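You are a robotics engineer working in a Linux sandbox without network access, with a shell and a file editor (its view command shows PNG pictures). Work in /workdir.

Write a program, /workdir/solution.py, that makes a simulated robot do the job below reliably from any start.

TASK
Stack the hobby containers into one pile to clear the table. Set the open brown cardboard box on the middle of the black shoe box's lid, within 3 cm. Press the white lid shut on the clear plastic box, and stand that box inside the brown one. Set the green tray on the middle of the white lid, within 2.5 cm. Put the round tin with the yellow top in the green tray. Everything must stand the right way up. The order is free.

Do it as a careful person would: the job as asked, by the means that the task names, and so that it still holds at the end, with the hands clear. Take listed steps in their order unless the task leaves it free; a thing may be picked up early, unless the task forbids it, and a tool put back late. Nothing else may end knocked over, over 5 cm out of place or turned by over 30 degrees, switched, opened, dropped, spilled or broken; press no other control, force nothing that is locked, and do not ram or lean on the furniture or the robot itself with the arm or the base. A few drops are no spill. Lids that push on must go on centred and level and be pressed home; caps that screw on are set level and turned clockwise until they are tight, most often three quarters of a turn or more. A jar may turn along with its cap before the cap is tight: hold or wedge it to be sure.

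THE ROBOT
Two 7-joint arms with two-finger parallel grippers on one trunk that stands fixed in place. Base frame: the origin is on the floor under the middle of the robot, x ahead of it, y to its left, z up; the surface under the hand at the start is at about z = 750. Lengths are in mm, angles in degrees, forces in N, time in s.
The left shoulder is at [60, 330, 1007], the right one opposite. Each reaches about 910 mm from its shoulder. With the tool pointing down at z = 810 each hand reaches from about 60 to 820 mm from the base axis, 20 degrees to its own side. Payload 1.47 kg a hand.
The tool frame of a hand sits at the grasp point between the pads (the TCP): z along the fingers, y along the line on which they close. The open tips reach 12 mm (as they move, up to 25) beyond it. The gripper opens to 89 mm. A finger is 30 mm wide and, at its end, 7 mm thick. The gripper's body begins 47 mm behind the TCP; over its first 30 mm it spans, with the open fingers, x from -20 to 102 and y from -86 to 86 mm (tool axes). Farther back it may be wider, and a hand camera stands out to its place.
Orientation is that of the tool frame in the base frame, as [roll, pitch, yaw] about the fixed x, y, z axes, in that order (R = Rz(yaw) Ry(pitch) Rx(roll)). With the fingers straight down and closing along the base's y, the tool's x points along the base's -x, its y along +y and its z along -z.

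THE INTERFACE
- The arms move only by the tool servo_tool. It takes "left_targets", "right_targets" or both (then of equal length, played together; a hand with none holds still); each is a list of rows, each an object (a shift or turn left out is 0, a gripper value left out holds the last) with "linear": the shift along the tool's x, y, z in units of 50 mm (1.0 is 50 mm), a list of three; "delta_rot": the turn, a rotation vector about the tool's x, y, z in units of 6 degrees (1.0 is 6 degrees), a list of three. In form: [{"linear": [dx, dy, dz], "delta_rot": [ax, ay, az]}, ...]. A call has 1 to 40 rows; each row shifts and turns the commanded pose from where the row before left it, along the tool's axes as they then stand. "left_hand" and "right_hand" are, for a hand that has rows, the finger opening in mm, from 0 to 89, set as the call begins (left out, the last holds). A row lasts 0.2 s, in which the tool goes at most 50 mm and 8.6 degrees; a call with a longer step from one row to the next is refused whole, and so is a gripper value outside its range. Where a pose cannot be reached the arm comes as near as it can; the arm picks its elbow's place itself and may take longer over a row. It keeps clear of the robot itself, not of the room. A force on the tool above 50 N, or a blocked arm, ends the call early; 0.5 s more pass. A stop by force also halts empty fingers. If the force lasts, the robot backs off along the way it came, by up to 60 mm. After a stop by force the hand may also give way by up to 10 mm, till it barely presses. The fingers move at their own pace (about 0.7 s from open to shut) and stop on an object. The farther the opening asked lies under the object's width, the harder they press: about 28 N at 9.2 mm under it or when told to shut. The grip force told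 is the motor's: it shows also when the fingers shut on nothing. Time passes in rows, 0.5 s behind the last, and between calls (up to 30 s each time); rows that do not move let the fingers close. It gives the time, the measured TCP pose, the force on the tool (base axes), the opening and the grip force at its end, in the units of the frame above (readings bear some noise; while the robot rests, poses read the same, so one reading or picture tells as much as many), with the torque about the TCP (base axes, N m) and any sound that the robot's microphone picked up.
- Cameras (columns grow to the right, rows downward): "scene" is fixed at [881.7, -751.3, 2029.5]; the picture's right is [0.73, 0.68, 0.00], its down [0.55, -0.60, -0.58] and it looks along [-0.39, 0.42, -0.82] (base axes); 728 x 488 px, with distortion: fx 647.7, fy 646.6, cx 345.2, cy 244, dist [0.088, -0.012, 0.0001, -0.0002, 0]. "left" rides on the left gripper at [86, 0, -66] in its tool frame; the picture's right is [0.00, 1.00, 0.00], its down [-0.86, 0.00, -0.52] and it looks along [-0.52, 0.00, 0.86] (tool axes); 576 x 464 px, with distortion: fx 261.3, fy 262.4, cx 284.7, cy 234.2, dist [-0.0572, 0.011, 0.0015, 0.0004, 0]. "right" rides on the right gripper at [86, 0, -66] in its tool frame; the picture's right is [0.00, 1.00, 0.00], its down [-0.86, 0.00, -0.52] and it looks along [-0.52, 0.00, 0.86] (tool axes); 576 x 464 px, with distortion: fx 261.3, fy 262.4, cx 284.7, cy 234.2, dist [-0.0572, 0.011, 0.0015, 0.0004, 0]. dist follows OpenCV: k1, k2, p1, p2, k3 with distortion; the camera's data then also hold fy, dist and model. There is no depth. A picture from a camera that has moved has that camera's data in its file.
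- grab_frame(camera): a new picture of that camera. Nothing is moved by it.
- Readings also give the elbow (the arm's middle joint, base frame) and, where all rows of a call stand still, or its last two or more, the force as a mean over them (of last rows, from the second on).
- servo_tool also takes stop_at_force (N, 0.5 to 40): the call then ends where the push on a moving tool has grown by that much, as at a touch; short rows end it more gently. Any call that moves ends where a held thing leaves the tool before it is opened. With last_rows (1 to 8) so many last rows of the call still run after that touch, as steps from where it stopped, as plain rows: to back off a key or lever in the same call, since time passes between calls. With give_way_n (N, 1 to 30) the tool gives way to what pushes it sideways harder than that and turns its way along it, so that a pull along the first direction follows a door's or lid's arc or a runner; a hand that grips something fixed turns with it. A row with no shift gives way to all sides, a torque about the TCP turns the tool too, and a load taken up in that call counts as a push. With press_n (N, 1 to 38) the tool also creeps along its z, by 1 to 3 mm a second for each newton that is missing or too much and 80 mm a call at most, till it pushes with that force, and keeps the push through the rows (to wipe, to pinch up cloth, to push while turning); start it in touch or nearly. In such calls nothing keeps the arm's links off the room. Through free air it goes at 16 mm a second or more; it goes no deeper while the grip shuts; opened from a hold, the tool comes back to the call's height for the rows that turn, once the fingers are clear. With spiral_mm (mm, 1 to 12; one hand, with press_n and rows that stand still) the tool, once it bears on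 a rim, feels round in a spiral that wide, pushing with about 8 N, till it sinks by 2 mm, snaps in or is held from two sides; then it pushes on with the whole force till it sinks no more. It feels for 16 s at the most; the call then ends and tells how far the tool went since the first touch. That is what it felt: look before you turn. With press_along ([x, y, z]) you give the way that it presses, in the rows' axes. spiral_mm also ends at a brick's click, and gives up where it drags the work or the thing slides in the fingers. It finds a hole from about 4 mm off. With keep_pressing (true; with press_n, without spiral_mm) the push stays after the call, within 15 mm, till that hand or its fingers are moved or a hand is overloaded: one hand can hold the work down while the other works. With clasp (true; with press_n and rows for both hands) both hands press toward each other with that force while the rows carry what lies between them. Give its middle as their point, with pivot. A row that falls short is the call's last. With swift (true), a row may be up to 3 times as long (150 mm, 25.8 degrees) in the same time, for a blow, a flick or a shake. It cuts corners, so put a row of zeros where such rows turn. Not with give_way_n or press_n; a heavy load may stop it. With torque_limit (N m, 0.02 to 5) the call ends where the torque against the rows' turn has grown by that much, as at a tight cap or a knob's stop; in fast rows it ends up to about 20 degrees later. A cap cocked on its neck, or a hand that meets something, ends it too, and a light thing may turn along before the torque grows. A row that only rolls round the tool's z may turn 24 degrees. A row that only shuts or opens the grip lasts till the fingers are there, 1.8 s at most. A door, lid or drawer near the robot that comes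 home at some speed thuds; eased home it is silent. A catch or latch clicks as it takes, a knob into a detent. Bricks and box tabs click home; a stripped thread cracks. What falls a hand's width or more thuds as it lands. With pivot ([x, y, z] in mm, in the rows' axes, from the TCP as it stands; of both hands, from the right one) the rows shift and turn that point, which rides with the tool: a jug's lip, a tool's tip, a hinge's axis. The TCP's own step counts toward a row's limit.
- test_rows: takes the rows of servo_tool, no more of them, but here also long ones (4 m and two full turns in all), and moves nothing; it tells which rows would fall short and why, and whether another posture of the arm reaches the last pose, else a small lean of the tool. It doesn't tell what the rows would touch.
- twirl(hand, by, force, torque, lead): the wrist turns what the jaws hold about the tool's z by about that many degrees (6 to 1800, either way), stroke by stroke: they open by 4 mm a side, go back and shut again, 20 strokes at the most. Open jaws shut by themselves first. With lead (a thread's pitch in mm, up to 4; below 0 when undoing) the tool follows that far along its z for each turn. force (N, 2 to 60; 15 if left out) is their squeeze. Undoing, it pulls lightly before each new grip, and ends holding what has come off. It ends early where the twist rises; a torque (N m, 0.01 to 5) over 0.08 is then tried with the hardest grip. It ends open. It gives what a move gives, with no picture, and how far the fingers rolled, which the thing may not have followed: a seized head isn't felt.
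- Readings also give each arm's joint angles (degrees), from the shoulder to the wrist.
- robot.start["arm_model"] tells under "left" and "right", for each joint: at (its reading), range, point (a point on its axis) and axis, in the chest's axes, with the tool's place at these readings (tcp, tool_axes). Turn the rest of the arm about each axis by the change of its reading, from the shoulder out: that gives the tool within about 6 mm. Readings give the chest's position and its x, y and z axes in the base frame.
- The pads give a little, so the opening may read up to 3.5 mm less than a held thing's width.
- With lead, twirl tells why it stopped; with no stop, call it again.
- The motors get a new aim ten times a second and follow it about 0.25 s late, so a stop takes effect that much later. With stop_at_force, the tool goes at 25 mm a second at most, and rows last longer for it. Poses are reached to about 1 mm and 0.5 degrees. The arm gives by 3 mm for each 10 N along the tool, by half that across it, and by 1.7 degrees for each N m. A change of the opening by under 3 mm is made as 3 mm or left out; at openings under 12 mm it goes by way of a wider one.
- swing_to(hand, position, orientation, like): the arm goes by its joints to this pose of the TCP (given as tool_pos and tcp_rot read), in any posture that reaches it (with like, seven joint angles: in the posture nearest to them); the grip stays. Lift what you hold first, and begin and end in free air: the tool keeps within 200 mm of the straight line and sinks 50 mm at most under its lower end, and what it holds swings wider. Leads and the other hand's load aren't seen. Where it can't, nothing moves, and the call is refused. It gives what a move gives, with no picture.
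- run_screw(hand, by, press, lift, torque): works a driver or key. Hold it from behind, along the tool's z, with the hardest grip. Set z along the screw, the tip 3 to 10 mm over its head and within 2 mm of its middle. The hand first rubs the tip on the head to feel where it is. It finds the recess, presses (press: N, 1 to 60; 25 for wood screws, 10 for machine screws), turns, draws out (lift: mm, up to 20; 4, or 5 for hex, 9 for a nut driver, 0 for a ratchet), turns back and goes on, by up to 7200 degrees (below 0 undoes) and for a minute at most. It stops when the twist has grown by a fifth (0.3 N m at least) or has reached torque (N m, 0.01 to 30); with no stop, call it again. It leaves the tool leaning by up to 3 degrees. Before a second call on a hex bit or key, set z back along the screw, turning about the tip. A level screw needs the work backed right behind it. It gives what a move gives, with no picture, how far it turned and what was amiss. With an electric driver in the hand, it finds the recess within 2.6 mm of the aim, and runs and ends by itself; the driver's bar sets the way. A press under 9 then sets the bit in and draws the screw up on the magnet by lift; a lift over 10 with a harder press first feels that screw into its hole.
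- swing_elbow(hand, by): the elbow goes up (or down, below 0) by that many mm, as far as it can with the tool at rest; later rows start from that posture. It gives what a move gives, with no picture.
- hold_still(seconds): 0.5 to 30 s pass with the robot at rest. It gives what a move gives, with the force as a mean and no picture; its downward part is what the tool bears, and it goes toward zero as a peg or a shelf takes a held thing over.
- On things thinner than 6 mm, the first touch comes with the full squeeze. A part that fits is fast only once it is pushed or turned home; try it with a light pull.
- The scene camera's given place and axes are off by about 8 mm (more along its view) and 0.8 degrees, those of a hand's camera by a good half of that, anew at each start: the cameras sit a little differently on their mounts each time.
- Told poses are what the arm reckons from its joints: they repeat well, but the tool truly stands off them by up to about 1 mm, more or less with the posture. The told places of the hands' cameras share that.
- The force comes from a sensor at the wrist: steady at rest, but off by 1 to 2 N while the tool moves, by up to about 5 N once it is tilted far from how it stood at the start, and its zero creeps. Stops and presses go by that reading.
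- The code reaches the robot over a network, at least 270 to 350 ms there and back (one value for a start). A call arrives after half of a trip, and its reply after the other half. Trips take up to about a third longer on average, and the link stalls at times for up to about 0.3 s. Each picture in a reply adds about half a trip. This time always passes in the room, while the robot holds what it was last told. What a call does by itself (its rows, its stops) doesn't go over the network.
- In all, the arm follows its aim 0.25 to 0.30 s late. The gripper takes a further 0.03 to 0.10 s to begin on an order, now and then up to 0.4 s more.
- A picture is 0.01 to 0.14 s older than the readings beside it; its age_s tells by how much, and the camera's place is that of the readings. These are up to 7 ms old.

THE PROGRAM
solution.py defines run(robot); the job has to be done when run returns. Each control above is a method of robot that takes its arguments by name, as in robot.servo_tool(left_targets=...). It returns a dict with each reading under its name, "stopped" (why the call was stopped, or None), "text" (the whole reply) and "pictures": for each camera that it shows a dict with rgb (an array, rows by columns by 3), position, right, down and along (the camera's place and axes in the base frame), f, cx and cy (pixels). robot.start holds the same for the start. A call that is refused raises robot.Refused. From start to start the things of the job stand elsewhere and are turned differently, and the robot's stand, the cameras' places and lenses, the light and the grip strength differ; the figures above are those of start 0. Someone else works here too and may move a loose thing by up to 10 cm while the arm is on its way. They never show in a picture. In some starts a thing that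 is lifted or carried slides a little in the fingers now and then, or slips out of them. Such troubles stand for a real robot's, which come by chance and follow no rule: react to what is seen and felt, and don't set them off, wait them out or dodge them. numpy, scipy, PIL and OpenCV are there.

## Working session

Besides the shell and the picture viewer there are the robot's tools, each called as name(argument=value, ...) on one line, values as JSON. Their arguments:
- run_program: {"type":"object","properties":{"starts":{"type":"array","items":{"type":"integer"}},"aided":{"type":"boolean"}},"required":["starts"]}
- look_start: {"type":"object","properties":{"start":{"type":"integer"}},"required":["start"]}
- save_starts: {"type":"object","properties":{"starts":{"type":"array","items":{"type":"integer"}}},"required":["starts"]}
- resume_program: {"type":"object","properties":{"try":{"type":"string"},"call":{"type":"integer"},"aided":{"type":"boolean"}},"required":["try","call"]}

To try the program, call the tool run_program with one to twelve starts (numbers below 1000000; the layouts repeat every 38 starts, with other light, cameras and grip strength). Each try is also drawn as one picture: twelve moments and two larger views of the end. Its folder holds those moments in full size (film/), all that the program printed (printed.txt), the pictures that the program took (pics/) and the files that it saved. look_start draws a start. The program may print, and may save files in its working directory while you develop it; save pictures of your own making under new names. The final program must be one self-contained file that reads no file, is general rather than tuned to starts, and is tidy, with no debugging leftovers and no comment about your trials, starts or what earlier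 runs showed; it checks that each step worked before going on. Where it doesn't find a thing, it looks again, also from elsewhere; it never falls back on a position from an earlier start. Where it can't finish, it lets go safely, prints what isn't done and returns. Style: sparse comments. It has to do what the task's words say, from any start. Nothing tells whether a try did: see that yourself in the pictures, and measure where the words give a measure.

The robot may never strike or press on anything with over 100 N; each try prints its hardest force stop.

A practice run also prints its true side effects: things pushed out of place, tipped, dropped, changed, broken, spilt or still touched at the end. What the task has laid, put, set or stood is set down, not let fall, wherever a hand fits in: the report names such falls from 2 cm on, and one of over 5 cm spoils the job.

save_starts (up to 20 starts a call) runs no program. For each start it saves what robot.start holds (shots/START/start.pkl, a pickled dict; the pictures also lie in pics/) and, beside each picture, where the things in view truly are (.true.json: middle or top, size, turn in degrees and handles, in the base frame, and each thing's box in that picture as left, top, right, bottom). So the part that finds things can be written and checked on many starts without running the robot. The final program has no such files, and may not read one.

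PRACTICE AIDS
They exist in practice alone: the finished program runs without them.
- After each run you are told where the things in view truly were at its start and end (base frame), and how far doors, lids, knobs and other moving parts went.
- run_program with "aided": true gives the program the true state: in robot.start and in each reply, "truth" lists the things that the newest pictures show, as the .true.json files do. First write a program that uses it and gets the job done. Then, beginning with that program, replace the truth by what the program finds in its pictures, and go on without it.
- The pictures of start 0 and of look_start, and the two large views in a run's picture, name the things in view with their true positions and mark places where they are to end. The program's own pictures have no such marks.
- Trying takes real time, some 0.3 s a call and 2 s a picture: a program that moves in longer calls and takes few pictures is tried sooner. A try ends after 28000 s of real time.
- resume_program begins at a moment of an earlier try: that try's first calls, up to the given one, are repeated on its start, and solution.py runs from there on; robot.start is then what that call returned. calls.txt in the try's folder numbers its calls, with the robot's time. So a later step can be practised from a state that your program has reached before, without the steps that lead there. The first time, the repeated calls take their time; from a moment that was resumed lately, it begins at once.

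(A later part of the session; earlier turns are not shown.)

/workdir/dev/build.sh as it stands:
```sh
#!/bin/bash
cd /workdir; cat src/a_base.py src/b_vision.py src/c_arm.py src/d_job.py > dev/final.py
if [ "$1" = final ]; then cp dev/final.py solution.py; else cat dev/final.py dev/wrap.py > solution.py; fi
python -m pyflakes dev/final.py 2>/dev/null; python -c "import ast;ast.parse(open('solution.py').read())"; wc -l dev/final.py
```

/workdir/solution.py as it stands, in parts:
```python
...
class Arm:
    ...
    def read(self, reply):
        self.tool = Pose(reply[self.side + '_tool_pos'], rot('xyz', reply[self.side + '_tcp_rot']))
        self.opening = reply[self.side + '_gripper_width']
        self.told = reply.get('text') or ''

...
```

run_program(starts=[236,237,238,239,240,241,242,243,244,245,246,247], aided=true)

```text
start 236: the program ran to its end; ended at 692 s after 324 calls; force stops 0; side effects: none; picture: runs/076_start236/film.png
truly, at the start (base frame, mm): kit box middle [396.0, 361.0, 768.0], turned -154.0 degrees; box lid middle [440.0, 100.0, 852.0], turned 0.0 degrees; lidded parts box middle [425.0, -491.0, 780.0], turned -18.0 degrees; kit box top [396.0, 361.0, 751.0], turned -154.0 degrees; parts tray middle [537.0, -292.0, 758.0], turned 0.0 degrees; lid middle [510.0, -130.0, 763.0], turned -90.0 degrees; tin of beeswax middle [593.0, 291.0, 762.0], turned 173.0 degrees; parts tray top [537.0, -292.0, 751.0], turned 0.0 degrees; shoe box middle [440.0, 100.0, 808.0], turned 0.0 degrees; front bumper middle [643.0, 77.0, 751.0], turned -12.0 degrees; rear bumper middle [667.0, 110.0, 751.0], turned -49.0 degrees; axle bar middle [683.0, 30.0, 751.0], turned -80.0 degrees; hub disc middle [694.0, 72.0, 751.0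], turned -132.0 degrees; hub disc middle [686.0, 133.0, 751.0], turned -25.0 degrees; nose panel middle [712.0, 40.0, 751.0], turned -101.0 degrees; side panel middle [735.0, 190.0, 807.0], turned 18.0 degrees
truly, at the end (base frame, mm): kit box middle [442.0, 100.0, 887.0], turned 180.0 degrees; box lid middle [440.0, 100.0, 851.0], turned 0.0 degrees; lidded parts box middle [449.0, 99.0, 902.0], turned 0.0 degrees; parts tray middle [448.0, 100.0, 947.0], turned 0.0 degrees; lid middle [449.0, 99.0, 931.0], turned 0.0 degrees; tin of beeswax middle [449.0, 102.0, 953.0], turned 81.0 degrees; parts tray top [448.0, 100.0, 940.0], turned 0.0 degrees
Trying again: the clear box slipped out.
Trying again: the white lid slipped out.
Trying again: the round tin slipped out.
Trying again: the round tin slipped out.
The pile is complete.

start 237: the program ran to its end; ended at 326 s after 158 calls; force stops 0; side effects: none; picture: runs/076_start237/film.png
truly, at the start (base frame, mm): kit box middle [412.0, 373.0, 768.0], turned 143.0 degrees; box lid middle [440.0, 50.0, 852.0], turned 0.0 degrees; lidded parts box middle [393.0, -565.0, 780.0], turned -118.0 degrees; kit box top [412.0, 373.0, 751.0], turned 143.0 degrees; parts tray middle [534.0, -340.0, 758.0], turned 0.0 degrees; lid middle [510.0, -180.0, 763.0], turned -90.0 degrees; tin of beeswax middle [610.0, 250.0, 762.0], turned -90.0 degrees; parts tray top [534.0, -340.0, 751.0], turned 0.0 degrees; shoe box middle [440.0, 50.0, 808.0], turned 0.0 degrees
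truly, at the end (base frame, mm): kit box middle [440.0, 56.0, 888.0], turned 91.0 degrees; box lid middle [440.0, 50.0, 852.0], turned 0.0 degrees; lidded parts box middle [439.0, 66.0, 902.0], turned 1.0 degrees; parts tray middle [439.0, 67.0, 948.0], turned 1.0 degrees; lid middle [439.0, 66.0, 931.0], turned 1.0 degrees; tin of beeswax middle [439.0, 65.0, 954.0], turned 167.0 degrees; parts tray top [439.0, 67.0, 941.0], turned 1.0 degrees
The pile is complete.

start 238: the program ran to its end; ended at 338 s after 165 calls; force stops 0; side effects: none; picture: runs/076_start238/film.png
truly, at the start (base frame, mm): kit box middle [419.0, 485.0, 768.0], turned -150.0 degrees; box lid middle [490.0, 50.0, 852.0], turned 0.0 degrees; lidded parts box middle [387.0, -351.0, 780.0], turned 112.0 degrees; kit box top [419.0, 485.0, 751.0], turned -150.0 degrees; parts tray middle [712.0, -219.0, 758.0], turned 0.0 degrees; lid middle [560.0, -180.0, 763.0], turned -90.0 degrees; tin of beeswax middle [607.0, 227.0, 762.0], turned -149.0 degrees; parts tray top [712.0, -219.0, 751.0], turned 0.0 degrees; shoe box middle [490.0, 50.0, 808.0], turned 0.0 degrees
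truly, at the end (base frame, mm): kit box middle [492.0, 50.0, 887.0], turned -180.0 degrees; box lid middle [490.0, 50.0, 851.0], turned 0.0 degrees; lidded parts box middle [499.0, 58.0, 902.0], turned -178.0 degrees; parts tray middle [499.0, 58.0, 947.0], turned 2.0 degrees; lid middle [499.0, 58.0, 931.0], turned 2.0 degrees; tin of beeswax middle [499.0, 57.0, 953.0], turned 78.0 degrees; parts tray top [499.0, 58.0, 940.0], turned 2.0 degrees
The pile is complete.

start 239: the program ran to its end; ended at 326 s after 159 calls; force stops 0; side effects: none; picture: runs/076_start239/film.png
truly, at the start (base frame, mm): kit box middle [425.0, 290.0, 768.0], turned 80.0 degrees; box lid middle [440.0, 0.0, 852.0], turned 0.0 degrees; lidded parts box middle [477.0, -531.0, 780.0], turned 144.0 degrees; kit box top [425.0, 290.0, 751.0], turned 80.0 degrees; parts tray middle [782.0, -244.0, 758.0], turned 0.0 degrees; lid middle [510.0, -230.0, 763.0], turned -90.0 degrees; tin of beeswax middle [610.0, 200.0, 762.0], turned -90.0 degrees; parts tray top [782.0, -244.0, 751.0], turned 0.0 degrees; shoe box middle [440.0, 0.0, 808.0], turned 0.0 degrees; side panel middle [735.0, 90.0, 807.0], turned 18.0 degrees; front bumper middle [643.0, -23.0, 751.0], turned -12.0 degrees; rear bumper middle [667.0, 10.0, 751.0], turned -49.0 degrees; hub disc middle [686.0, 33.0, 751.0], turned -25.0 degrees; windscreen frame middle [735.0, 118.0, 789.0], turned 108.0 degrees; hub disc middle [694.0, -28.0, 751.0], turned -132.0 degrees; dashboard middle [716.0, 41.0, 751.0], turned -109.0 degrees
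truly, at the end (base frame, mm): kit box middle [440.0, 2.0, 887.0], turned 0.0 degrees; box lid middle [440.0, 0.0, 851.0], turned 0.0 degrees; lidded parts box middle [436.0, 10.0, 902.0], turned -179.0 degrees; kit box top [440.0, 2.0, 871.0], turned 0.0 degrees; parts tray middle [436.0, 9.0, 947.0], turned 1.0 degrees; lid middle [436.0, 10.0, 931.0], turned 1.0 degrees; tin of beeswax middle [435.0, 7.0, 953.0], turned -149.0 degrees; parts tray top [436.0, 9.0, 940.0], turned 1.0 degrees
The pile is complete.

start 240: the program ran to its end; ended at 415 s after 205 calls; force stops 0; side effects: none; picture: runs/076_start240/film.png
truly, at the start (base frame, mm): kit box middle [311.0, 402.0, 768.0], turned -94.0 degrees; box lid middle [390.0, 50.0, 852.0], turned 0.0 degrees; lidded parts box middle [319.0, -560.0, 780.0], turned 75.0 degrees; kit box top [311.0, 402.0, 751.0], turned -94.0 degrees; parts tray middle [688.0, -218.0, 758.0], turned 0.0 degrees; lid middle [460.0, -180.0, 763.0], turned -90.0 degrees; tin of beeswax middle [541.0, 247.0, 762.0], turned -93.0 degrees; parts tray top [688.0, -218.0, 751.0], turned 0.0 degrees; shoe box middle [390.0, 50.0, 808.0], turned 0.0 degrees; display base middle [605.0, -555.0, 756.0], turned -90.0 degrees; front bumper middle [593.0, 27.0, 751.0], turned -12.0 degrees; plywood sheet middle [675.0, -335.0, 751.0], turned -8.0 degrees; rear bumper middle [617.0, 60.0, 751.0], turned -49.0 degrees; side panel middle [685.0, 140.0, 807.0], turned 18.0 degrees; hub disc middle [636.0, 83.0, 751.0], turned -25.0 degrees; axle bar middle [633.0, -20.0, 751.0], turned -80.0 degrees
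truly, at the end (base frame, mm): kit box middle [393.0, 50.0, 887.0], turned -90.0 degrees; box lid middle [390.0, 50.0, 851.0], turned 0.0 degrees; lidded parts box middle [399.0, 50.0, 902.0], turned -179.0 degrees; parts tray middle [399.0, 50.0, 947.0], turned 1.0 degrees; lid middle [399.0, 50.0, 931.0], turned 1.0 degrees; tin of beeswax middle [399.0, 50.0, 953.0], turned -152.0 degrees; parts tray top [399.0, 50.0, 940.0], turned 1.0 degrees; display base middle [605.0, -555.0, 756.0], turned -90.0 degrees
Trying again: the brown box has been moved.
Trying again: the white lid slipped out.
The pile is complete.

start 241: the program ran to its end; ended at 420 s after 220 calls; force stops 0; side effects: none; picture: runs/076_start241/film.png
truly, at the start (base frame, mm): kit box middle [422.0, 337.0, 768.0], turned 164.0 degrees; box lid middle [440.0, 0.0, 852.0], turned 0.0 degrees; lidded parts box middle [363.0, -317.0, 780.0], turned 60.0 degrees; kit box top [422.0, 337.0, 751.0], turned 164.0 degrees; parts tray middle [833.0, -201.0, 758.0], turned 0.0 degrees; lid middle [510.0, -230.0, 763.0], turned -90.0 degrees; tin of beeswax middle [610.0, 200.0, 762.0], turned -90.0 degrees; parts tray top [833.0, -201.0, 751.0], turned 0.0 degrees; shoe box middle [440.0, 0.0, 808.0], turned 0.0 degrees
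truly, at the end (base frame, mm): kit box middle [440.0, 0.0, 888.0], turned 90.0 degrees; box lid middle [440.0, 0.0, 852.0], turned 0.0 degrees; lidded parts box middle [440.0, 11.0, 902.0], turned -1.0 degrees; kit box top [440.0, 0.0, 871.0], turned 90.0 degrees; parts tray middle [440.0, 12.0, 948.0], turned 0.0 degrees; lid middle [440.0, 11.0, 931.0], turned -1.0 degrees; tin of beeswax middle [440.0, 10.0, 954.0], turned -150.0 degrees; parts tray top [440.0, 12.0, 941.0], turned 0.0 degrees
Trying again: the brown box slipped out.
Trying again: the brown box slipped out.
The pile is complete.

start 242: the program ran to its end; ended at 418 s after 199 calls; force stops 0; side effects: none; picture: runs/076_start242/film.png
truly, at the start (base frame, mm): kit box middle [413.0, 431.0, 768.0], turned 100.0 degrees; box lid middle [440.0, 50.0, 852.0], turned 0.0 degrees; lidded parts box middle [507.0, -455.0, 780.0], turned 130.0 degrees; kit box top [413.0, 431.0, 751.0], turned 100.0 degrees; parts tray middle [720.0, -207.0, 758.0], turned 0.0 degrees; lid middle [510.0, -180.0, 763.0], turned -90.0 degrees; tin of beeswax middle [592.0, 209.0, 762.0], turned -91.0 degrees; parts tray top [720.0, -207.0, 751.0], turned 0.0 degrees; shoe box middle [440.0, 50.0, 808.0], turned 0.0 degrees; front bumper middle [643.0, 27.0, 751.0], turned -12.0 degrees; rear bumper middle [667.0, 60.0, 751.0], turned -49.0 degrees; side panel middle [735.0, 140.0, 807.0], turned 18.0 degrees; hub disc middle [686.0, 83.0, 751.0], turned -25.0 degrees; hub disc middle [694.0, 22.0, 751.0], turned -132.0 degrees; axle bar middle [683.0, -20.0, 751.0], turned -80.0 degrees; dashboard middle [716.0, 91.0, 751.0], turned -109.0 degrees
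truly, at the end (base frame, mm): kit box middle [441.0, 50.0, 887.0], turned 0.0 degrees; box lid middle [440.0, 50.0, 851.0], turned 0.0 degrees; lidded parts box middle [449.0, 61.0, 902.0], turned -179.0 degrees; parts tray middle [449.0, 61.0, 947.0], turned 1.0 degrees; lid middle [449.0, 61.0, 931.0], turned 1.0 degrees; tin of beeswax middle [448.0, 62.0, 953.0], turned -120.0 degrees; parts tray top [449.0, 61.0, 940.0], turned 1.0 degrees
Trying again: the clear box slipped out.
The pile is complete.

start 243: the program ran to its end; ended at 334 s after 166 calls; force stops 0; side effects: none; picture: runs/076_start243/film.png
truly, at the start (base frame, mm): kit box middle [382.0, 314.0, 768.0], turned 91.0 degrees; box lid middle [390.0, 100.0, 852.0], turned 0.0 degrees; lidded parts box middle [369.0, -413.0, 780.0], turned 138.0 degrees; kit box top [382.0, 314.0, 751.0], turned 91.0 degrees; parts tray middle [749.0, -126.0, 758.0], turned 0.0 degrees; lid middle [460.0, -130.0, 763.0], turned -90.0 degrees; tin of beeswax middle [560.0, 300.0, 762.0], turned -90.0 degrees; parts tray top [749.0, -126.0, 751.0], turned 0.0 degrees; shoe box middle [390.0, 100.0, 808.0], turned 0.0 degrees; front bumper middle [593.0, 77.0, 751.0], turned -12.0 degrees; rear bumper middle [617.0, 110.0, 751.0], turned -49.0 degrees; side panel middle [685.0, 190.0, 807.0], turned 18.0 degrees
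truly, at the end (base frame, mm): kit box middle [394.0, 99.0, 887.0], turned 90.0 degrees; box lid middle [390.0, 100.0, 851.0], turned 0.0 degrees; lidded parts box middle [403.0, 99.0, 902.0], turned 180.0 degrees; parts tray middle [402.0, 100.0, 947.0], turned 1.0 degrees; lid middle [403.0, 99.0, 931.0], turned 0.0 degrees; tin of beeswax middle [402.0, 98.0, 953.0], turned 165.0 degrees; parts tray top [402.0, 100.0, 940.0], turned 1.0 degrees
The pile is complete.

start 244: the program ran to its end; ended at 324 s after 160 calls; force stops 0; side effects: none; picture: runs/076_start244/film.png
truly, at the start (base frame, mm): kit box middle [406.0, 394.0, 768.0], turned -129.0 degrees; box lid middle [440.0, 100.0, 852.0], turned 0.0 degrees; lidded parts box middle [376.0, -490.0, 780.0], turned 83.0 degrees; kit box top [406.0, 394.0, 751.0], turned -129.0 degrees; parts tray middle [661.0, -97.0, 758.0], turned 0.0 degrees; lid middle [510.0, -130.0, 763.0], turned -90.0 degrees; tin of beeswax middle [615.0, 306.0, 762.0], turned -83.0 degrees; parts tray top [661.0, -97.0, 751.0], turned 0.0 degrees; shoe box middle [440.0, 100.0, 808.0], turned 0.0 degrees
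truly, at the end (base frame, mm): kit box middle [440.0, 101.0, 888.0], turned 180.0 degrees; box lid middle [440.0, 100.0, 852.0], turned 0.0 degrees; lidded parts box middle [438.0, 93.0, 902.0], turned -179.0 degrees; kit box top [440.0, 101.0, 871.0], turned 180.0 degrees; parts tray middle [437.0, 93.0, 948.0], turned 1.0 degrees; lid middle [438.0, 93.0, 931.0], turned 1.0 degrees; tin of beeswax middle [437.0, 91.0, 954.0], turned -171.0 degrees; parts tray top [437.0, 93.0, 941.0], turned 1.0 degrees
The pile is complete.

start 245: the program ran to its end; ended at 324 s after 160 calls; force stops 0; side effects: none; picture: runs/076_start245/film.png
truly, at the start (base frame, mm): kit box middle [339.0, 561.0, 768.0], turned 40.0 degrees; box lid middle [390.0, 100.0, 852.0], turned 0.0 degrees; lidded parts box middle [445.0, -531.0, 780.0], turned 78.0 degrees; kit box top [339.0, 561.0, 751.0], turned 40.0 degrees; parts tray middle [514.0, -347.0, 758.0], turned 0.0 degrees; lid middle [460.0, -130.0, 763.0], turned -90.0 degrees; tin of beeswax middle [565.0, 313.0, 762.0], turned 6.0 degrees; parts tray top [514.0, -347.0, 751.0], turned 0.0 degrees; shoe box middle [390.0, 100.0, 808.0], turned 0.0 degrees; front bumper middle [593.0, 77.0, 751.0], turned -12.0 degrees; side panel middle [685.0, 190.0, 807.0], turned 18.0 degrees; rear bumper middle [617.0, 110.0, 751.0], turned -49.0 degrees; hub disc middle [636.0, 133.0, 751.0], turned -25.0 degrees; hub disc middle [644.0, 72.0, 751.0], turned -132.0 degrees; axle bar middle [633.0, 30.0, 751.0], turned -80.0 degrees; windscreen frame middle [685.0, 218.0, 789.0], turned 108.0 degrees
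truly, at the end (base frame, mm): kit box middle [393.0, 100.0, 888.0], turned -90.0 degrees; box lid middle [390.0, 100.0, 852.0], turned 0.0 degrees; lidded parts box middle [404.0, 102.0, 902.0], turned 179.0 degrees; parts tray middle [404.0, 103.0, 948.0], turned -1.0 degrees; lid middle [404.0, 102.0, 931.0], turned -1.0 degrees; tin of beeswax middle [404.0, 101.0, 954.0], turned -85.0 degrees; parts tray top [404.0, 103.0, 941.0], turned -1.0 degrees; display base middle [605.0, -505.0, 756.0], turned -90.0 degrees
The pile is complete.

start 246: the program ran to its end; ended at 491 s after 237 calls; force stops 0; side effects: none; picture: runs/076_start246/film.png
truly, at the start (base frame, mm): kit box middle [373.0, 324.0, 768.0], turned -146.0 degrees; box lid middle [440.0, 50.0, 852.0], turned 0.0 degrees; lidded parts box middle [350.0, -439.0, 780.0], turned 28.0 degrees; kit box top [373.0, 324.0, 751.0], turned -146.0 degrees; parts tray middle [781.0, -168.0, 758.0], turned 0.0 degrees; lid middle [510.0, -180.0, 763.0], turned -90.0 degrees; tin of beeswax middle [610.0, 250.0, 762.0], turned -90.0 degrees; parts tray top [781.0, -168.0, 751.0], turned 0.0 degrees; shoe box middle [440.0, 50.0, 808.0], turned 0.0 degrees; front bumper middle [643.0, 27.0, 751.0], turned -12.0 degrees; side panel middle [735.0, 140.0, 807.0], turned 18.0 degrees; rear bumper middle [667.0, 60.0, 751.0], turned -49.0 degrees; hub disc middle [686.0, 83.0, 751.0], turned -25.0 degrees; windscreen frame middle [735.0, 168.0, 789.0], turned 108.0 degrees; hub disc middle [694.0, 22.0, 751.0], turned -132.0 degrees; dashboard middle [716.0, 91.0, 751.0], turned -109.0 degrees
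truly, at the end (base frame, mm): kit box middle [441.0, 50.0, 888.0], turned 180.0 degrees; box lid middle [440.0, 50.0, 852.0], turned 0.0 degrees; lidded parts box middle [440.0, 51.0, 902.0], turned -3.0 degrees; parts tray middle [439.0, 53.0, 948.0], turned -3.0 degrees; lid middle [440.0, 51.0, 931.0], turned -3.0 degrees; tin of beeswax middle [439.0, 51.0, 954.0], turned 162.0 degrees; parts tray top [439.0, 53.0, 941.0], turned -3.0 degrees
Trying again: the clear box has been moved.
Trying again: the white lid slipped out.
Trying again: the green tray slipped out.
The pile is complete.

start 247: the program ran to its end; ended at 332 s after 158 calls; force stops 0; side effects: none; picture: runs/076_start247/film.png
truly, at the start (base frame, mm): kit box middle [453.0, 464.0, 768.0], turned -176.0 degrees; box lid middle [440.0, 50.0, 852.0], turned 0.0 degrees; lidded parts box middle [335.0, -524.0, 780.0], turned 40.0 degrees; kit box top [453.0, 464.0, 751.0], turned -176.0 degrees; parts tray middle [698.0, -203.0, 758.0], turned 0.0 degrees; lid middle [510.0, -180.0, 763.0], turned -90.0 degrees; tin of beeswax middle [610.0, 250.0, 762.0], turned -90.0 degrees; parts tray top [698.0, -203.0, 751.0], turned 0.0 degrees; shoe box middle [440.0, 50.0, 808.0], turned 0.0 degrees; plywood sheet middle [725.0, -335.0, 751.0], turned -8.0 degrees; front bumper middle [643.0, 27.0, 751.0], turned -12.0 degrees; hub disc middle [766.0, -305.0, 751.0], turned -8.0 degrees; display base middle [655.0, -555.0, 756.0], turned -90.0 degrees; rear bumper middle [667.0, 60.0, 751.0], turned -49.0 degrees
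truly, at the end (base frame, mm): kit box middle [439.0, 57.0, 888.0], turned 90.0 degrees; box lid middle [440.0, 50.0, 852.0], turned 0.0 degrees; lidded parts box middle [439.0, 62.0, 902.0], turned 1.0 degrees; kit box top [439.0, 57.0, 871.0], turned 90.0 degrees; parts tray middle [439.0, 63.0, 947.0], turned 0.0 degrees; lid middle [439.0, 62.0, 931.0], turned 1.0 degrees; tin of beeswax middle [438.0, 61.0, 953.0], turned 170.0 degrees; parts tray top [439.0, 63.0, 941.0], turned 0.0 degrees
The pile is complete.
```

```bash
cd /workdir && dev/build.sh final && python - <<'EOF'
import ast,re,collections
s=open('solution.py').read(); t=ast.parse(s)
names=collections.Counter(re.findall(r'[A-Za-z_]\w*',s))
for n in ast.walk(t):
    if isinstance(n,(ast.FunctionDef,ast.ClassDef)) and names[n.name]<2 and not n.name.startswith('__'): print('unused def',n.name)
    if isinstance(n,ast.Name) and isinstance(n.ctx,ast.Store) and names[n.id]<2: print('unused var',n.id)
    if isinstance(n,ast.alias) and names[(n.asname or n.name)]<2: print('unused import',n.name)
    if isinstance(n,ast.FunctionDef):
        used={x.id for x in ast.walk(n) if isinstance(x,ast.Name) and isinstance(x.ctx,ast.Load)}
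        for a in n.args.args:
            if a.arg not in used and a.arg!='self': print('unused arg',n.name,a.arg)
        for x in ast.walk(n):
            if isinstance(x,ast.Name) and isinstance(x.ctx,ast.Store) and x.id not in used and x.id!='_': print('unused local',n.name,x.id)
print(len(s.split('\n')),'lines; longest',max(map(len,s.split('\n'))))
print([w for w in ('open(','truth','pickle','import os','sleep') if w in s])
EOF
grep -n "#" solution.py | grep -v "# ---" | cut -c1-150
```

```text
1470 dev/final.py
1471 lines; longest 120
[]
191:    pose: Pose              # of the tool, in the thing's frame
192:    opening: float          # of the fingers: coming, leaving
194:    gauge: tuple            # range of the opening when the thing is held
197:    shallow: bool = False   # on a rim so low that the inner finger has to bear on the thing
203:    rings: tuple                # (z, length, width, corner radius), the widest near the top first
205:    tone: Callable              # grows from the surroundings into the thing
206:    colour: Callable            # true for its pixels
207:    clear: bool = False         # then that holds on the blue table only
208:    shiny: bool = False         # then tone and colour are those of its top, and the rest is metal
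209:    topness: Callable = None    # tells top from underside, by rows of pixels that run inward from the edge
210:    flat: bool = True           # lies level when left to itself
211:    floor: float = 0.0          # height at which it bears the next thing
212:    cavity: tuple = ()          # heights between which it is hollow
213:    grasps: tuple = ()          # for taking it to the pile
214:    rescues: tuple = ()         # for taking it however it has fallen
216:    tolerance: float = 0.0      # from the middle of the thing below
220:    placed: bool = False        # has been set down on the pile by hand
221:    astray: bool = False        # may lie anywhere, any way up
222:    misses: int = 0             # failures to take it, in a row
283:            # Metal is lighter than its surroundings, or darker where it mirrors the table.
322:    # The clear box's wall leans outward, and only a deep pinch along it carries the box level.
637:        # Unless it stands on edge, only the metal that faces upward stands out.
647:            # Much else passes for a metal edge, so the demand is higher.
979:    # Finding things
1073:        # From one side alone, an edge of the shoe box may be lost against the robot's dark stand.
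1083:    # Picking up and setting down
1164:            # Held off to the side, the lid leaves the clear box in sight.
1179:            # What comes out of the fingers on touching down is as good as set down.
1211:        # The lid fits too closely to be aimed home. It is laid on overhanging the near side and the end
1212:        # with the long tab (on which it stood raised), and is then nudged in.
1241:    # Fallen things
1292:        # Three failed grasps of the lid speak against what the pictures seem to show.
1295:        # The shaded wall of an upturned lid makes it look raised and tilted.
1356:        # Pushing the wall a little tells exactly where it is.
1392:    # The lid
```

run_program(starts=[300,301,302,303,304,305,306,307,308,309,310,311])

```text
start 300: the program ran to its end; ended at 332 s after 159 calls; force stops 0; side effects: none; picture: runs/077_start300/film.png
truly, at the start (base frame, mm): kit box middle [418.0, 510.0, 768.0], turned 174.0 degrees; box lid middle [440.0, 50.0, 852.0], turned 0.0 degrees; lidded parts box middle [460.0, -525.0, 780.0], turned -125.0 degrees; kit box top [418.0, 510.0, 751.0], turned 174.0 degrees; parts tray middle [734.0, -185.0, 758.0], turned 0.0 degrees; lid middle [510.0, -180.0, 763.0], turned -90.0 degrees; tin of beeswax middle [554.0, 319.0, 762.0], turned -142.0 degrees; parts tray top [734.0, -185.0, 751.0], turned 0.0 degrees; shoe box middle [440.0, 50.0, 808.0], turned 0.0 degrees; front bumper middle [643.0, 27.0, 751.0], turned -12.0 degrees
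truly, at the end (base frame, mm): kit box middle [442.0, 56.0, 887.0], turned 91.0 degrees; box lid middle [440.0, 50.0, 851.0], turned 0.0 degrees; lidded parts box middle [449.0, 53.0, 901.0], turned 2.0 degrees; parts tray middle [449.0, 54.0, 947.0], turned 3.0 degrees; lid middle [449.0, 53.0, 930.0], turned 2.0 degrees; tin of beeswax middle [449.0, 52.0, 953.0], turned 133.0 degrees; parts tray top [449.0, 54.0, 940.0], turned 3.0 degrees
The pile is complete.

start 301: the program ran to its end; ended at 551 s after 265 calls; force stops 0; side effects: none; picture: runs/077_start301/film.png
truly, at the start (base frame, mm): kit box middle [413.0, 462.0, 768.0], turned -93.0 degrees; box lid middle [490.0, 100.0, 852.0], turned 0.0 degrees; lidded parts box middle [529.0, -513.0, 780.0], turned -61.0 degrees; kit box top [413.0, 462.0, 751.0], turned -93.0 degrees; parts tray middle [792.0, -98.0, 758.0], turned 0.0 degrees; lid middle [560.0, -130.0, 763.0], turned -90.0 degrees; tin of beeswax middle [709.0, 308.0, 762.0], turned 5.0 degrees; parts tray top [792.0, -98.0, 751.0], turned 0.0 degrees; shoe box middle [490.0, 100.0, 808.0], turned 0.0 degrees; front bumper middle [693.0, 77.0, 751.0], turned -12.0 degrees; rear bumper middle [717.0, 110.0, 751.0], turned -49.0 degrees; side panel middle [785.0, 190.0, 807.0], turned 18.0 degrees; hub disc middle [736.0, 133.0, 751.0], turned -25.0 degrees
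truly, at the end (base frame, mm): kit box middle [490.0, 98.0, 888.0], turned 180.0 degrees; box lid middle [490.0, 100.0, 852.0], turned 0.0 degrees; lidded parts box middle [489.0, 106.0, 902.0], turned 0.0 degrees; kit box top [490.0, 98.0, 871.0], turned 180.0 degrees; parts tray middle [488.0, 107.0, 948.0], turned 0.0 degrees; lid middle [489.0, 106.0, 931.0], turned 0.0 degrees; tin of beeswax middle [487.0, 106.0, 954.0], turned -39.0 degrees; parts tray top [488.0, 107.0, 941.0], turned 0.0 degrees
Trying again: the brown box has been moved.
Trying again: the brown box slipped out.
Trying again: the white lid slipped out.
Trying again: the green tray slipped out.
The pile is complete.

start 302: the program ran to its end; ended at 319 s after 160 calls; force stops 0; side effects: none; picture: runs/077_start302/film.png
truly, at the start (base frame, mm): kit box middle [386.0, 539.0, 768.0], turned 1.0 degrees; box lid middle [440.0, 100.0, 852.0], turned 0.0 degrees; lidded parts box middle [418.0, -469.0, 780.0], turned -114.0 degrees; kit box top [386.0, 539.0, 751.0], turned 1.0 degrees; parts tray middle [751.0, -126.0, 758.0], turned 0.0 degrees; lid middle [510.0, -130.0, 763.0], turned -90.0 degrees; tin of beeswax middle [556.0, 308.0, 762.0], turned -150.0 degrees; parts tray top [751.0, -126.0, 751.0], turned 0.0 degrees; shoe box middle [440.0, 100.0, 808.0], turned 0.0 degrees; spoked wheel middle [704.0, -32.0, 751.0], turned 6.0 degrees; front bumper middle [643.0, 77.0, 751.0], turned -12.0 degrees
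truly, at the end (base frame, mm): kit box middle [440.0, 101.0, 888.0], turned -90.0 degrees; box lid middle [440.0, 100.0, 852.0], turned 0.0 degrees; lidded parts box middle [450.0, 103.0, 902.0], turned 0.0 degrees; parts tray middle [450.0, 104.0, 948.0], turned 0.0 degrees; lid middle [450.0, 103.0, 931.0], turned 0.0 degrees; tin of beeswax middle [450.0, 102.0, 954.0], turned 121.0 degrees; parts tray top [450.0, 104.0, 941.0], turned 0.0 degrees
The pile is complete.

start 303: the program ran to its end; ended at 586 s after 261 calls; force stops 0; side effects: none; picture: runs/077_start303/film.png
truly, at the start (base frame, mm): kit box middle [358.0, 437.0, 768.0], turned 161.0 degrees; box lid middle [390.0, 50.0, 852.0], turned 0.0 degrees; lidded parts box middle [342.0, -382.0, 780.0], turned -140.0 degrees; kit box top [358.0, 437.0, 751.0], turned 161.0 degrees; parts tray middle [818.0, -184.0, 758.0], turned 0.0 degrees; lid middle [460.0, -180.0, 763.0], turned -90.0 degrees; tin of beeswax middle [590.0, 256.0, 762.0], turned 97.0 degrees; parts tray top [818.0, -184.0, 751.0], turned 0.0 degrees; shoe box middle [390.0, 50.0, 808.0], turned 0.0 degrees; side panel middle [685.0, 140.0, 807.0], turned 18.0 degrees; windscreen frame middle [685.0, 168.0, 789.0], turned 108.0 degrees; rear bumper middle [617.0, 60.0, 751.0], turned -49.0 degrees; hub disc middle [636.0, 83.0, 751.0], turned -25.0 degrees; front bumper middle [593.0, 27.0, 751.0], turned -12.0 degrees; steering wheel middle [688.0, 154.0, 771.0], turned 108.0 degrees; side panel middle [680.0, 156.0, 757.0], turned 18.0 degrees
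truly, at the end (base frame, mm): kit box middle [390.0, 50.0, 888.0], turned -180.0 degrees; box lid middle [390.0, 50.0, 852.0], turned 0.0 degrees; lidded parts box middle [391.0, 54.0, 902.0], turned -179.0 degrees; kit box top [390.0, 50.0, 871.0], turned -180.0 degrees; parts tray middle [390.0, 54.0, 948.0], turned 2.0 degrees; lid middle [391.0, 54.0, 931.0], turned -179.0 degrees; tin of beeswax middle [389.0, 52.0, 954.0], turned -9.0 degrees; parts tray top [390.0, 54.0, 941.0], turned 2.0 degrees; display base middle [605.0, -555.0, 756.0], turned -90.0 degrees
Trying again: the white lid slipped out.
Trying again: the white lid slipped out.
The pile is complete.

start 304: the program ran to its end; ended at 620 s after 282 calls; force stops 0; side effects: none; picture: runs/077_start304/film.png
truly, at the start (base frame, mm): kit box middle [369.0, 424.0, 768.0], turned 103.0 degrees; box lid middle [390.0, 50.0, 852.0], turned 0.0 degrees; lidded parts box middle [393.0, -473.0, 780.0], turned -141.0 degrees; kit box top [369.0, 424.0, 751.0], turned 103.0 degrees; parts tray middle [649.0, -155.0, 758.0], turned 0.0 degrees; lid middle [460.0, -180.0, 763.0], turned -90.0 degrees; tin of beeswax middle [478.0, 223.0, 762.0], turned -74.0 degrees; parts tray top [649.0, -155.0, 751.0], turned 0.0 degrees; shoe box middle [390.0, 50.0, 808.0], turned 0.0 degrees; front bumper middle [593.0, 27.0, 751.0], turned -12.0 degrees; rear bumper middle [617.0, 60.0, 751.0], turned -49.0 degrees; side panel middle [685.0, 140.0, 807.0], turned 18.0 degrees; hub disc middle [636.0, 83.0, 751.0], turned -25.0 degrees; plywood sheet middle [675.0, -335.0, 751.0], turned -8.0 degrees; windscreen frame middle [685.0, 168.0, 789.0], turned 108.0 degrees; hub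 disc middle [644.0, 22.0, 751.0], turned -132.0 degrees
truly, at the end (base frame, mm): kit box middle [392.0, 50.0, 888.0], turned 0.0 degrees; box lid middle [390.0, 50.0, 852.0], turned 0.0 degrees; lidded parts box middle [384.0, 50.0, 902.0], turned 179.0 degrees; parts tray middle [384.0, 50.0, 948.0], turned -1.0 degrees; lid middle [384.0, 50.0, 931.0], turned 179.0 degrees; tin of beeswax middle [384.0, 48.0, 954.0], turned 136.0 degrees; parts tray top [384.0, 50.0, 941.0], turned -1.0 degrees; display base middle [605.0, -555.0, 756.0], turned -90.0 degrees
Trying again: the white lid slipped out.
Trying again: the white lid slipped out.
The pile is complete.

start 305: the program ran to its end; ended at 513 s after 252 calls; force stops 0; side effects: none; picture: runs/077_start305/film.png
truly, at the start (base frame, mm): kit box middle [398.0, 286.0, 768.0], turned -22.0 degrees; box lid middle [440.0, 0.0, 852.0], turned 0.0 degrees; lidded parts box middle [365.0, -487.0, 780.0], turned -37.0 degrees; kit box top [398.0, 286.0, 751.0], turned -22.0 degrees; parts tray middle [764.0, -228.0, 758.0], turned 0.0 degrees; lid middle [510.0, -230.0, 763.0], turned -90.0 degrees; tin of beeswax middle [593.0, 167.0, 762.0], turned 99.0 degrees; parts tray top [764.0, -228.0, 751.0], turned 0.0 degrees; shoe box middle [440.0, 0.0, 808.0], turned 0.0 degrees; front bumper middle [643.0, -23.0, 751.0], turned -12.0 degrees; side panel middle [735.0, 90.0, 807.0], turned 18.0 degrees; rear bumper middle [667.0, 10.0, 751.0], turned -49.0 degrees; hub disc middle [686.0, 33.0, 751.0], turned -25.0 degrees; windscreen frame middle [735.0, 118.0, 789.0], turned 108.0 degrees; dashboard middle [716.0, 41.0, 751.0], turned -109.0 degrees; steering wheel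 middle [738.0, 104.0, 771.0], turned 108.0 degrees
truly, at the end (base frame, mm): kit box middle [441.0, 4.0, 887.0], turned -89.0 degrees; box lid middle [440.0, 0.0, 851.0], turned 0.0 degrees; lidded parts box middle [441.0, 10.0, 902.0], turned 0.0 degrees; parts tray middle [441.0, 11.0, 947.0], turned 0.0 degrees; lid middle [441.0, 10.0, 931.0], turned 0.0 degrees; tin of beeswax middle [440.0, 9.0, 953.0], turned 79.0 degrees; parts tray top [441.0, 11.0, 940.0], turned 0.0 degrees
Trying again: the white lid slipped out.
Trying again: the green tray slipped out.
Trying again: the round tin slipped out.
The pile is complete.

start 306: the program ran to its end; ended at 325 s after 161 calls; force stops 0; side effects: none; picture: runs/077_start306/film.png
truly, at the start (base frame, mm): kit box middle [410.0, 462.0, 768.0], turned -9.0 degrees; box lid middle [440.0, 100.0, 852.0], turned 0.0 degrees; lidded parts box middle [475.0, -411.0, 780.0], turned 120.0 degrees; kit box top [410.0, 462.0, 751.0], turned -9.0 degrees; parts tray middle [744.0, -150.0, 758.0], turned 0.0 degrees; lid middle [510.0, -130.0, 763.0], turned -90.0 degrees; tin of beeswax middle [588.0, 288.0, 762.0], turned -167.0 degrees; parts tray top [744.0, -150.0, 751.0], turned 0.0 degrees; shoe box middle [440.0, 100.0, 808.0], turned 0.0 degrees; front bumper middle [643.0, 77.0, 751.0], turned -12.0 degrees; rear bumper middle [667.0, 110.0, 751.0], turned -49.0 degrees; plywood sheet middle [725.0, -285.0, 751.0], turned -8.0 degrees
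truly, at the end (base frame, mm): kit box middle [441.0, 107.0, 888.0], turned -89.0 degrees; box lid middle [440.0, 100.0, 852.0], turned 0.0 degrees; lidded parts box middle [440.0, 96.0, 902.0], turned -180.0 degrees; kit box top [441.0, 107.0, 871.0], turned -89.0 degrees; parts tray middle [440.0, 96.0, 947.0], turned 0.0 degrees; lid middle [440.0, 96.0, 931.0], turned 0.0 degrees; tin of beeswax middle [439.0, 94.0, 953.0], turned 74.0 degrees; parts tray top [440.0, 97.0, 941.0], turned 0.0 degrees
The pile is complete.

start 307: the program ran to its end; ended at 334 s after 165 calls; force stops 0; side effects: none; picture: runs/077_start307/film.png
truly, at the start (base frame, mm): kit box middle [332.0, 478.0, 768.0], turned 73.0 degrees; box lid middle [390.0, 50.0, 852.0], turned 0.0 degrees; lidded parts box middle [424.0, -516.0, 780.0], turned -44.0 degrees; kit box top [332.0, 478.0, 751.0], turned 73.0 degrees; parts tray middle [654.0, -208.0, 758.0], turned 0.0 degrees; lid middle [460.0, -180.0, 763.0], turned -90.0 degrees; tin of beeswax middle [499.0, 236.0, 762.0], turned 71.0 degrees; parts tray top [654.0, -208.0, 751.0], turned 0.0 degrees; shoe box middle [390.0, 50.0, 808.0], turned 0.0 degrees; front bumper middle [593.0, 27.0, 751.0], turned -12.0 degrees; rear bumper middle [617.0, 60.0, 751.0], turned -49.0 degrees; hub disc middle [636.0, 83.0, 751.0], turned -25.0 degrees; axle bar middle [633.0, -20.0, 751.0], turned -80.0 degrees; side panel middle [685.0, 140.0, 807.0], turned 18.0 degrees; hub disc middle [644.0, 22.0, 751.0], turned -132.0 degrees; nose panel middle [662.0, -10.0, 751.0], turned -101.0 degrees
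truly, at the end (base frame, mm): kit box middle [391.0, 56.0, 887.0], turned -90.0 degrees; box lid middle [390.0, 50.0, 851.0], turned 0.0 degrees; lidded parts box middle [401.0, 66.0, 901.0], turned 0.0 degrees; parts tray middle [401.0, 65.0, 947.0], turned 0.0 degrees; lid middle [401.0, 66.0, 930.0], turned 0.0 degrees; tin of beeswax middle [401.0, 63.0, 953.0], turned -64.0 degrees; parts tray top [401.0, 65.0, 940.0], turned 0.0 degrees; display base middle [605.0, -555.0, 756.0], turned -90.0 degrees
The pile is complete.

start 308: the program ran to its end; ended at 349 s after 171 calls; force stops 0; side effects: none; picture: runs/077_start308/film.png
truly, at the start (base frame, mm): kit box middle [376.0, 388.0, 768.0], turned -138.0 degrees; box lid middle [440.0, 50.0, 852.0], turned 0.0 degrees; lidded parts box middle [408.0, -450.0, 780.0], turned 145.0 degrees; kit box top [376.0, 388.0, 751.0], turned -138.0 degrees; parts tray middle [869.0, -149.0, 758.0], turned 0.0 degrees; lid middle [510.0, -180.0, 763.0], turned -90.0 degrees; tin of beeswax middle [610.0, 250.0, 762.0], turned -90.0 degrees; parts tray top [869.0, -149.0, 751.0], turned 0.0 degrees; shoe box middle [440.0, 50.0, 808.0], turned 0.0 degrees; plywood sheet middle [725.0, -335.0, 751.0], turned -8.0 degrees; front bumper middle [643.0, 27.0, 751.0], turned -12.0 degrees; rear bumper middle [667.0, 60.0, 751.0], turned -49.0 degrees; hub disc middle [766.0, -305.0, 751.0], turned -8.0 degrees; hub disc middle [686.0, 83.0, 751.0], turned -25.0 degrees; side panel middle [735.0, 140.0, 807.0], turned 18.0 degrees; spoked wheel middle [704.0, -82.0, 751.0], turned 6.0 degrees
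truly, at the end (base frame, mm): kit box middle [443.0, 51.0, 887.0], turned -180.0 degrees; box lid middle [440.0, 50.0, 851.0], turned 0.0 degrees; lidded parts box middle [464.0, 58.0, 902.0], turned 180.0 degrees; parts tray middle [464.0, 58.0, 947.0], turned 0.0 degrees; lid middle [464.0, 58.0, 931.0], turned 0.0 degrees; tin of beeswax middle [464.0, 56.0, 953.0], turned -151.0 degrees; parts tray top [464.0, 58.0, 940.0], turned 0.0 degrees
The pile is complete.

start 309: the program ran to its end; ended at 509 s after 240 calls; force stops 0; side effects: none; picture: runs/077_start309/film.png
truly, at the start (base frame, mm): kit box middle [363.0, 331.0, 768.0], turned -100.0 degrees; box lid middle [440.0, 50.0, 852.0], turned 0.0 degrees; lidded parts box middle [339.0, -341.0, 780.0], turned -36.0 degrees; kit box top [363.0, 331.0, 751.0], turned -100.0 degrees; parts tray middle [779.0, -184.0, 758.0], turned 0.0 degrees; lid middle [510.0, -180.0, 763.0], turned -90.0 degrees; tin of beeswax middle [568.0, 290.0, 762.0], turned 51.0 degrees; parts tray top [779.0, -184.0, 751.0], turned 0.0 degrees; shoe box middle [440.0, 50.0, 808.0], turned 0.0 degrees; front bumper middle [643.0, 27.0, 751.0], turned -12.0 degrees; side panel middle [735.0, 140.0, 807.0], turned 18.0 degrees; rear bumper middle [667.0, 60.0, 751.0], turned -49.0 degrees; hub disc middle [686.0, 83.0, 751.0], turned -25.0 degrees; windscreen frame middle [735.0, 168.0, 789.0], turned 108.0 degrees; hub disc middle [694.0, 22.0, 751.0], turned -132.0 degrees; dashboard middle [716.0, 91.0, 751.0], turned -109.0 degrees
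truly, at the end (base frame, mm): kit box middle [441.0, 52.0, 888.0], turned -180.0 degrees; box lid middle [440.0, 50.0, 852.0], turned 0.0 degrees; lidded parts box middle [448.0, 47.0, 902.0], turned -4.0 degrees; parts tray middle [448.0, 46.0, 948.0], turned -4.0 degrees; lid middle [448.0, 47.0, 931.0], turned -4.0 degrees; tin of beeswax middle [450.0, 46.0, 954.0], turned -48.0 degrees; parts tray top [448.0, 46.0, 941.0], turned -4.0 degrees
Trying again: the brown box has been moved.
Trying again: the white lid slipped out.
Trying again: the white lid slipped out.
The pile is complete.

start 310: the program ran to its end; ended at 309 s after 159 calls; force stops 0; side effects: none; picture: runs/077_start310/film.png
truly, at the start (base frame, mm): kit box middle [351.0, 257.0, 768.0], turned 25.0 degrees; box lid middle [390.0, 0.0, 852.0], turned 0.0 degrees; lidded parts box middle [423.0, -504.0, 780.0], turned -26.0 degrees; kit box top [351.0, 257.0, 751.0], turned 25.0 degrees; parts tray middle [648.0, -220.0, 758.0], turned 0.0 degrees; lid middle [460.0, -230.0, 763.0], turned -90.0 degrees; tin of beeswax middle [548.0, 169.0, 762.0], turned 1.0 degrees; parts tray top [648.0, -220.0, 751.0], turned 0.0 degrees; shoe box middle [390.0, 0.0, 808.0], turned 0.0 degrees; front bumper middle [593.0, -23.0, 751.0], turned -12.0 degrees; rear bumper middle [617.0, 10.0, 751.0], turned -49.0 degrees; side panel middle [685.0, 90.0, 807.0], turned 18.0 degrees; hub disc middle [636.0, 33.0, 751.0], turned -25.0 degrees; hub disc middle [644.0, -28.0, 751.0], turned -132.0 degrees; axle bar middle [633.0, -70.0, 751.0], turned -80.0 degrees; dashboard middle [666.0, 41.0, 751.0], turned -109.0 degrees
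truly, at the end (base frame, mm): kit box middle [392.0, 0.0, 887.0], turned 90.0 degrees; box lid middle [390.0, 0.0, 851.0], turned 0.0 degrees; lidded parts box middle [389.0, 9.0, 902.0], turned 1.0 degrees; parts tray middle [388.0, 9.0, 947.0], turned 1.0 degrees; lid middle [389.0, 9.0, 931.0], turned 1.0 degrees; tin of beeswax middle [388.0, 7.0, 953.0], turned -26.0 degrees; parts tray top [388.0, 9.0, 940.0], turned 1.0 degrees
The pile is complete.

start 311: the program ran to its end; ended at 324 s after 167 calls; force stops 0; side effects: none; picture: runs/077_start311/film.png
truly, at the start (base frame, mm): kit box middle [361.0, 337.0, 768.0], turned -40.0 degrees; box lid middle [390.0, 0.0, 852.0], turned 0.0 degrees; lidded parts box middle [292.0, -388.0, 780.0], turned 70.0 degrees; kit box top [361.0, 337.0, 751.0], turned -40.0 degrees; parts tray middle [745.0, -255.0, 758.0], turned 0.0 degrees; lid middle [460.0, -230.0, 763.0], turned -90.0 degrees; tin of beeswax middle [560.0, 200.0, 762.0], turned -90.0 degrees; parts tray top [745.0, -255.0, 751.0], turned 0.0 degrees; shoe box middle [390.0, 0.0, 808.0], turned 0.0 degrees; front bumper middle [593.0, -23.0, 751.0], turned -12.0 degrees; side panel middle [685.0, 90.0, 807.0], turned 18.0 degrees; rear bumper middle [617.0, 10.0, 751.0], turned -49.0 degrees; hub disc middle [636.0, 33.0, 751.0], turned -25.0 degrees; windscreen frame middle [685.0, 118.0, 789.0], turned 108.0 degrees; hub disc middle [644.0, -28.0, 751.0], turned -132.0 degrees; dashboard middle [666.0, 41.0, 751.0], turned -109.0 degrees
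truly, at the end (base frame, mm): kit box middle [393.0, 1.0, 887.0], turned 0.0 degrees; box lid middle [390.0, 0.0, 851.0], turned 0.0 degrees; lidded parts box middle [390.0, 8.0, 902.0], turned 0.0 degrees; parts tray middle [389.0, 8.0, 947.0], turned 0.0 degrees; lid middle [390.0, 8.0, 931.0], turned 0.0 degrees; tin of beeswax middle [389.0, 5.0, 953.0], turned -151.0 degrees; parts tray top [389.0, 8.0, 940.0], turned 0.0 degrees
The pile is complete.
```

```bash
cd /workdir && wc -l solution.py && python3 -m py_compile solution.py && echo ok && ls runs | grep '^077' && grep -n "open(\|truth\|pickle\|imwrite\|\.save(" solution.py | head; grep -n '#' solution.py | head -40
```

```text
1470 solution.py
ok
077_start300
077_start301
077_start302
077_start303
077_start304
077_start305
077_start306
077_start307
077_start308
077_start309
077_start310
077_start311
32:# ---------------------------------------------------------------- geometry
145:# ---------------------------------------------------------------- the things
191:    pose: Pose              # of the tool, in the thing's frame
192:    opening: float          # of the fingers: coming, leaving
194:    gauge: tuple            # range of the opening when the thing is held
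197:    shallow: bool = False   # on a rim so low that the inner finger has to bear on the thing
203:    rings: tuple                # (z, length, width, corner radius), the widest near the top first
205:    tone: Callable              # grows from the surroundings into the thing
206:    colour: Callable            # true for its pixels
207:    clear: bool = False         # then that holds on the blue table only
208:    shiny: bool = False         # then tone and colour are those of its top, and the rest is metal
209:    topness: Callable = None    # tells top from underside, by rows of pixels that run inward from the edge
210:    flat: bool = True           # lies level when left to itself
211:    floor: float = 0.0          # height at which it bears the next thing
212:    cavity: tuple = ()          # heights between which it is hollow
213:    grasps: tuple = ()          # for taking it to the pile
214:    rescues: tuple = ()         # for taking it however it has fallen
216:    tolerance: float = 0.0      # from the middle of the thing below
220:    placed: bool = False        # has been set down on the pile by hand
221:    astray: bool = False        # may lie anywhere, any way up
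222:    misses: int = 0             # failures to take it, in a row
283:            # Metal is lighter than its surroundings, or darker where it mirrors the table.
322:    # The clear box's wall leans outward, and only a deep pinch along it carries the box level.
377:# ---------------------------------------------------------------- seeing
637:        # Unless it stands on edge, only the metal that faces upward stands out.
647:            # Much else passes for a metal edge, so the demand is higher.
727:# ---------------------------------------------------------------- moving
907:# ---------------------------------------------------------------- the job
979:    # Finding things
1073:        # From one side alone, an edge of the shoe box may be lost against the robot's dark stand.
1083:    # Picking up and setting down
1164:            # Held off to the side, the lid leaves the clear box in sight.
1179:            # What comes out of the fingers on touching down is as good as set down.
1211:        # The lid fits too closely to be aimed home. It is laid on overhanging the near side and the end
1212:        # with the long tab (on which it stood raised), and is then nudged in.
1241:    # Fallen things
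1292:        # Three failed grasps of the lid speak against what the pictures seem to show.
1295:        # The shaded wall of an upturned lid makes it look raised and tilted.
1356:        # Pushing the wall a little tells exactly where it is.
1392:    # The lid
```

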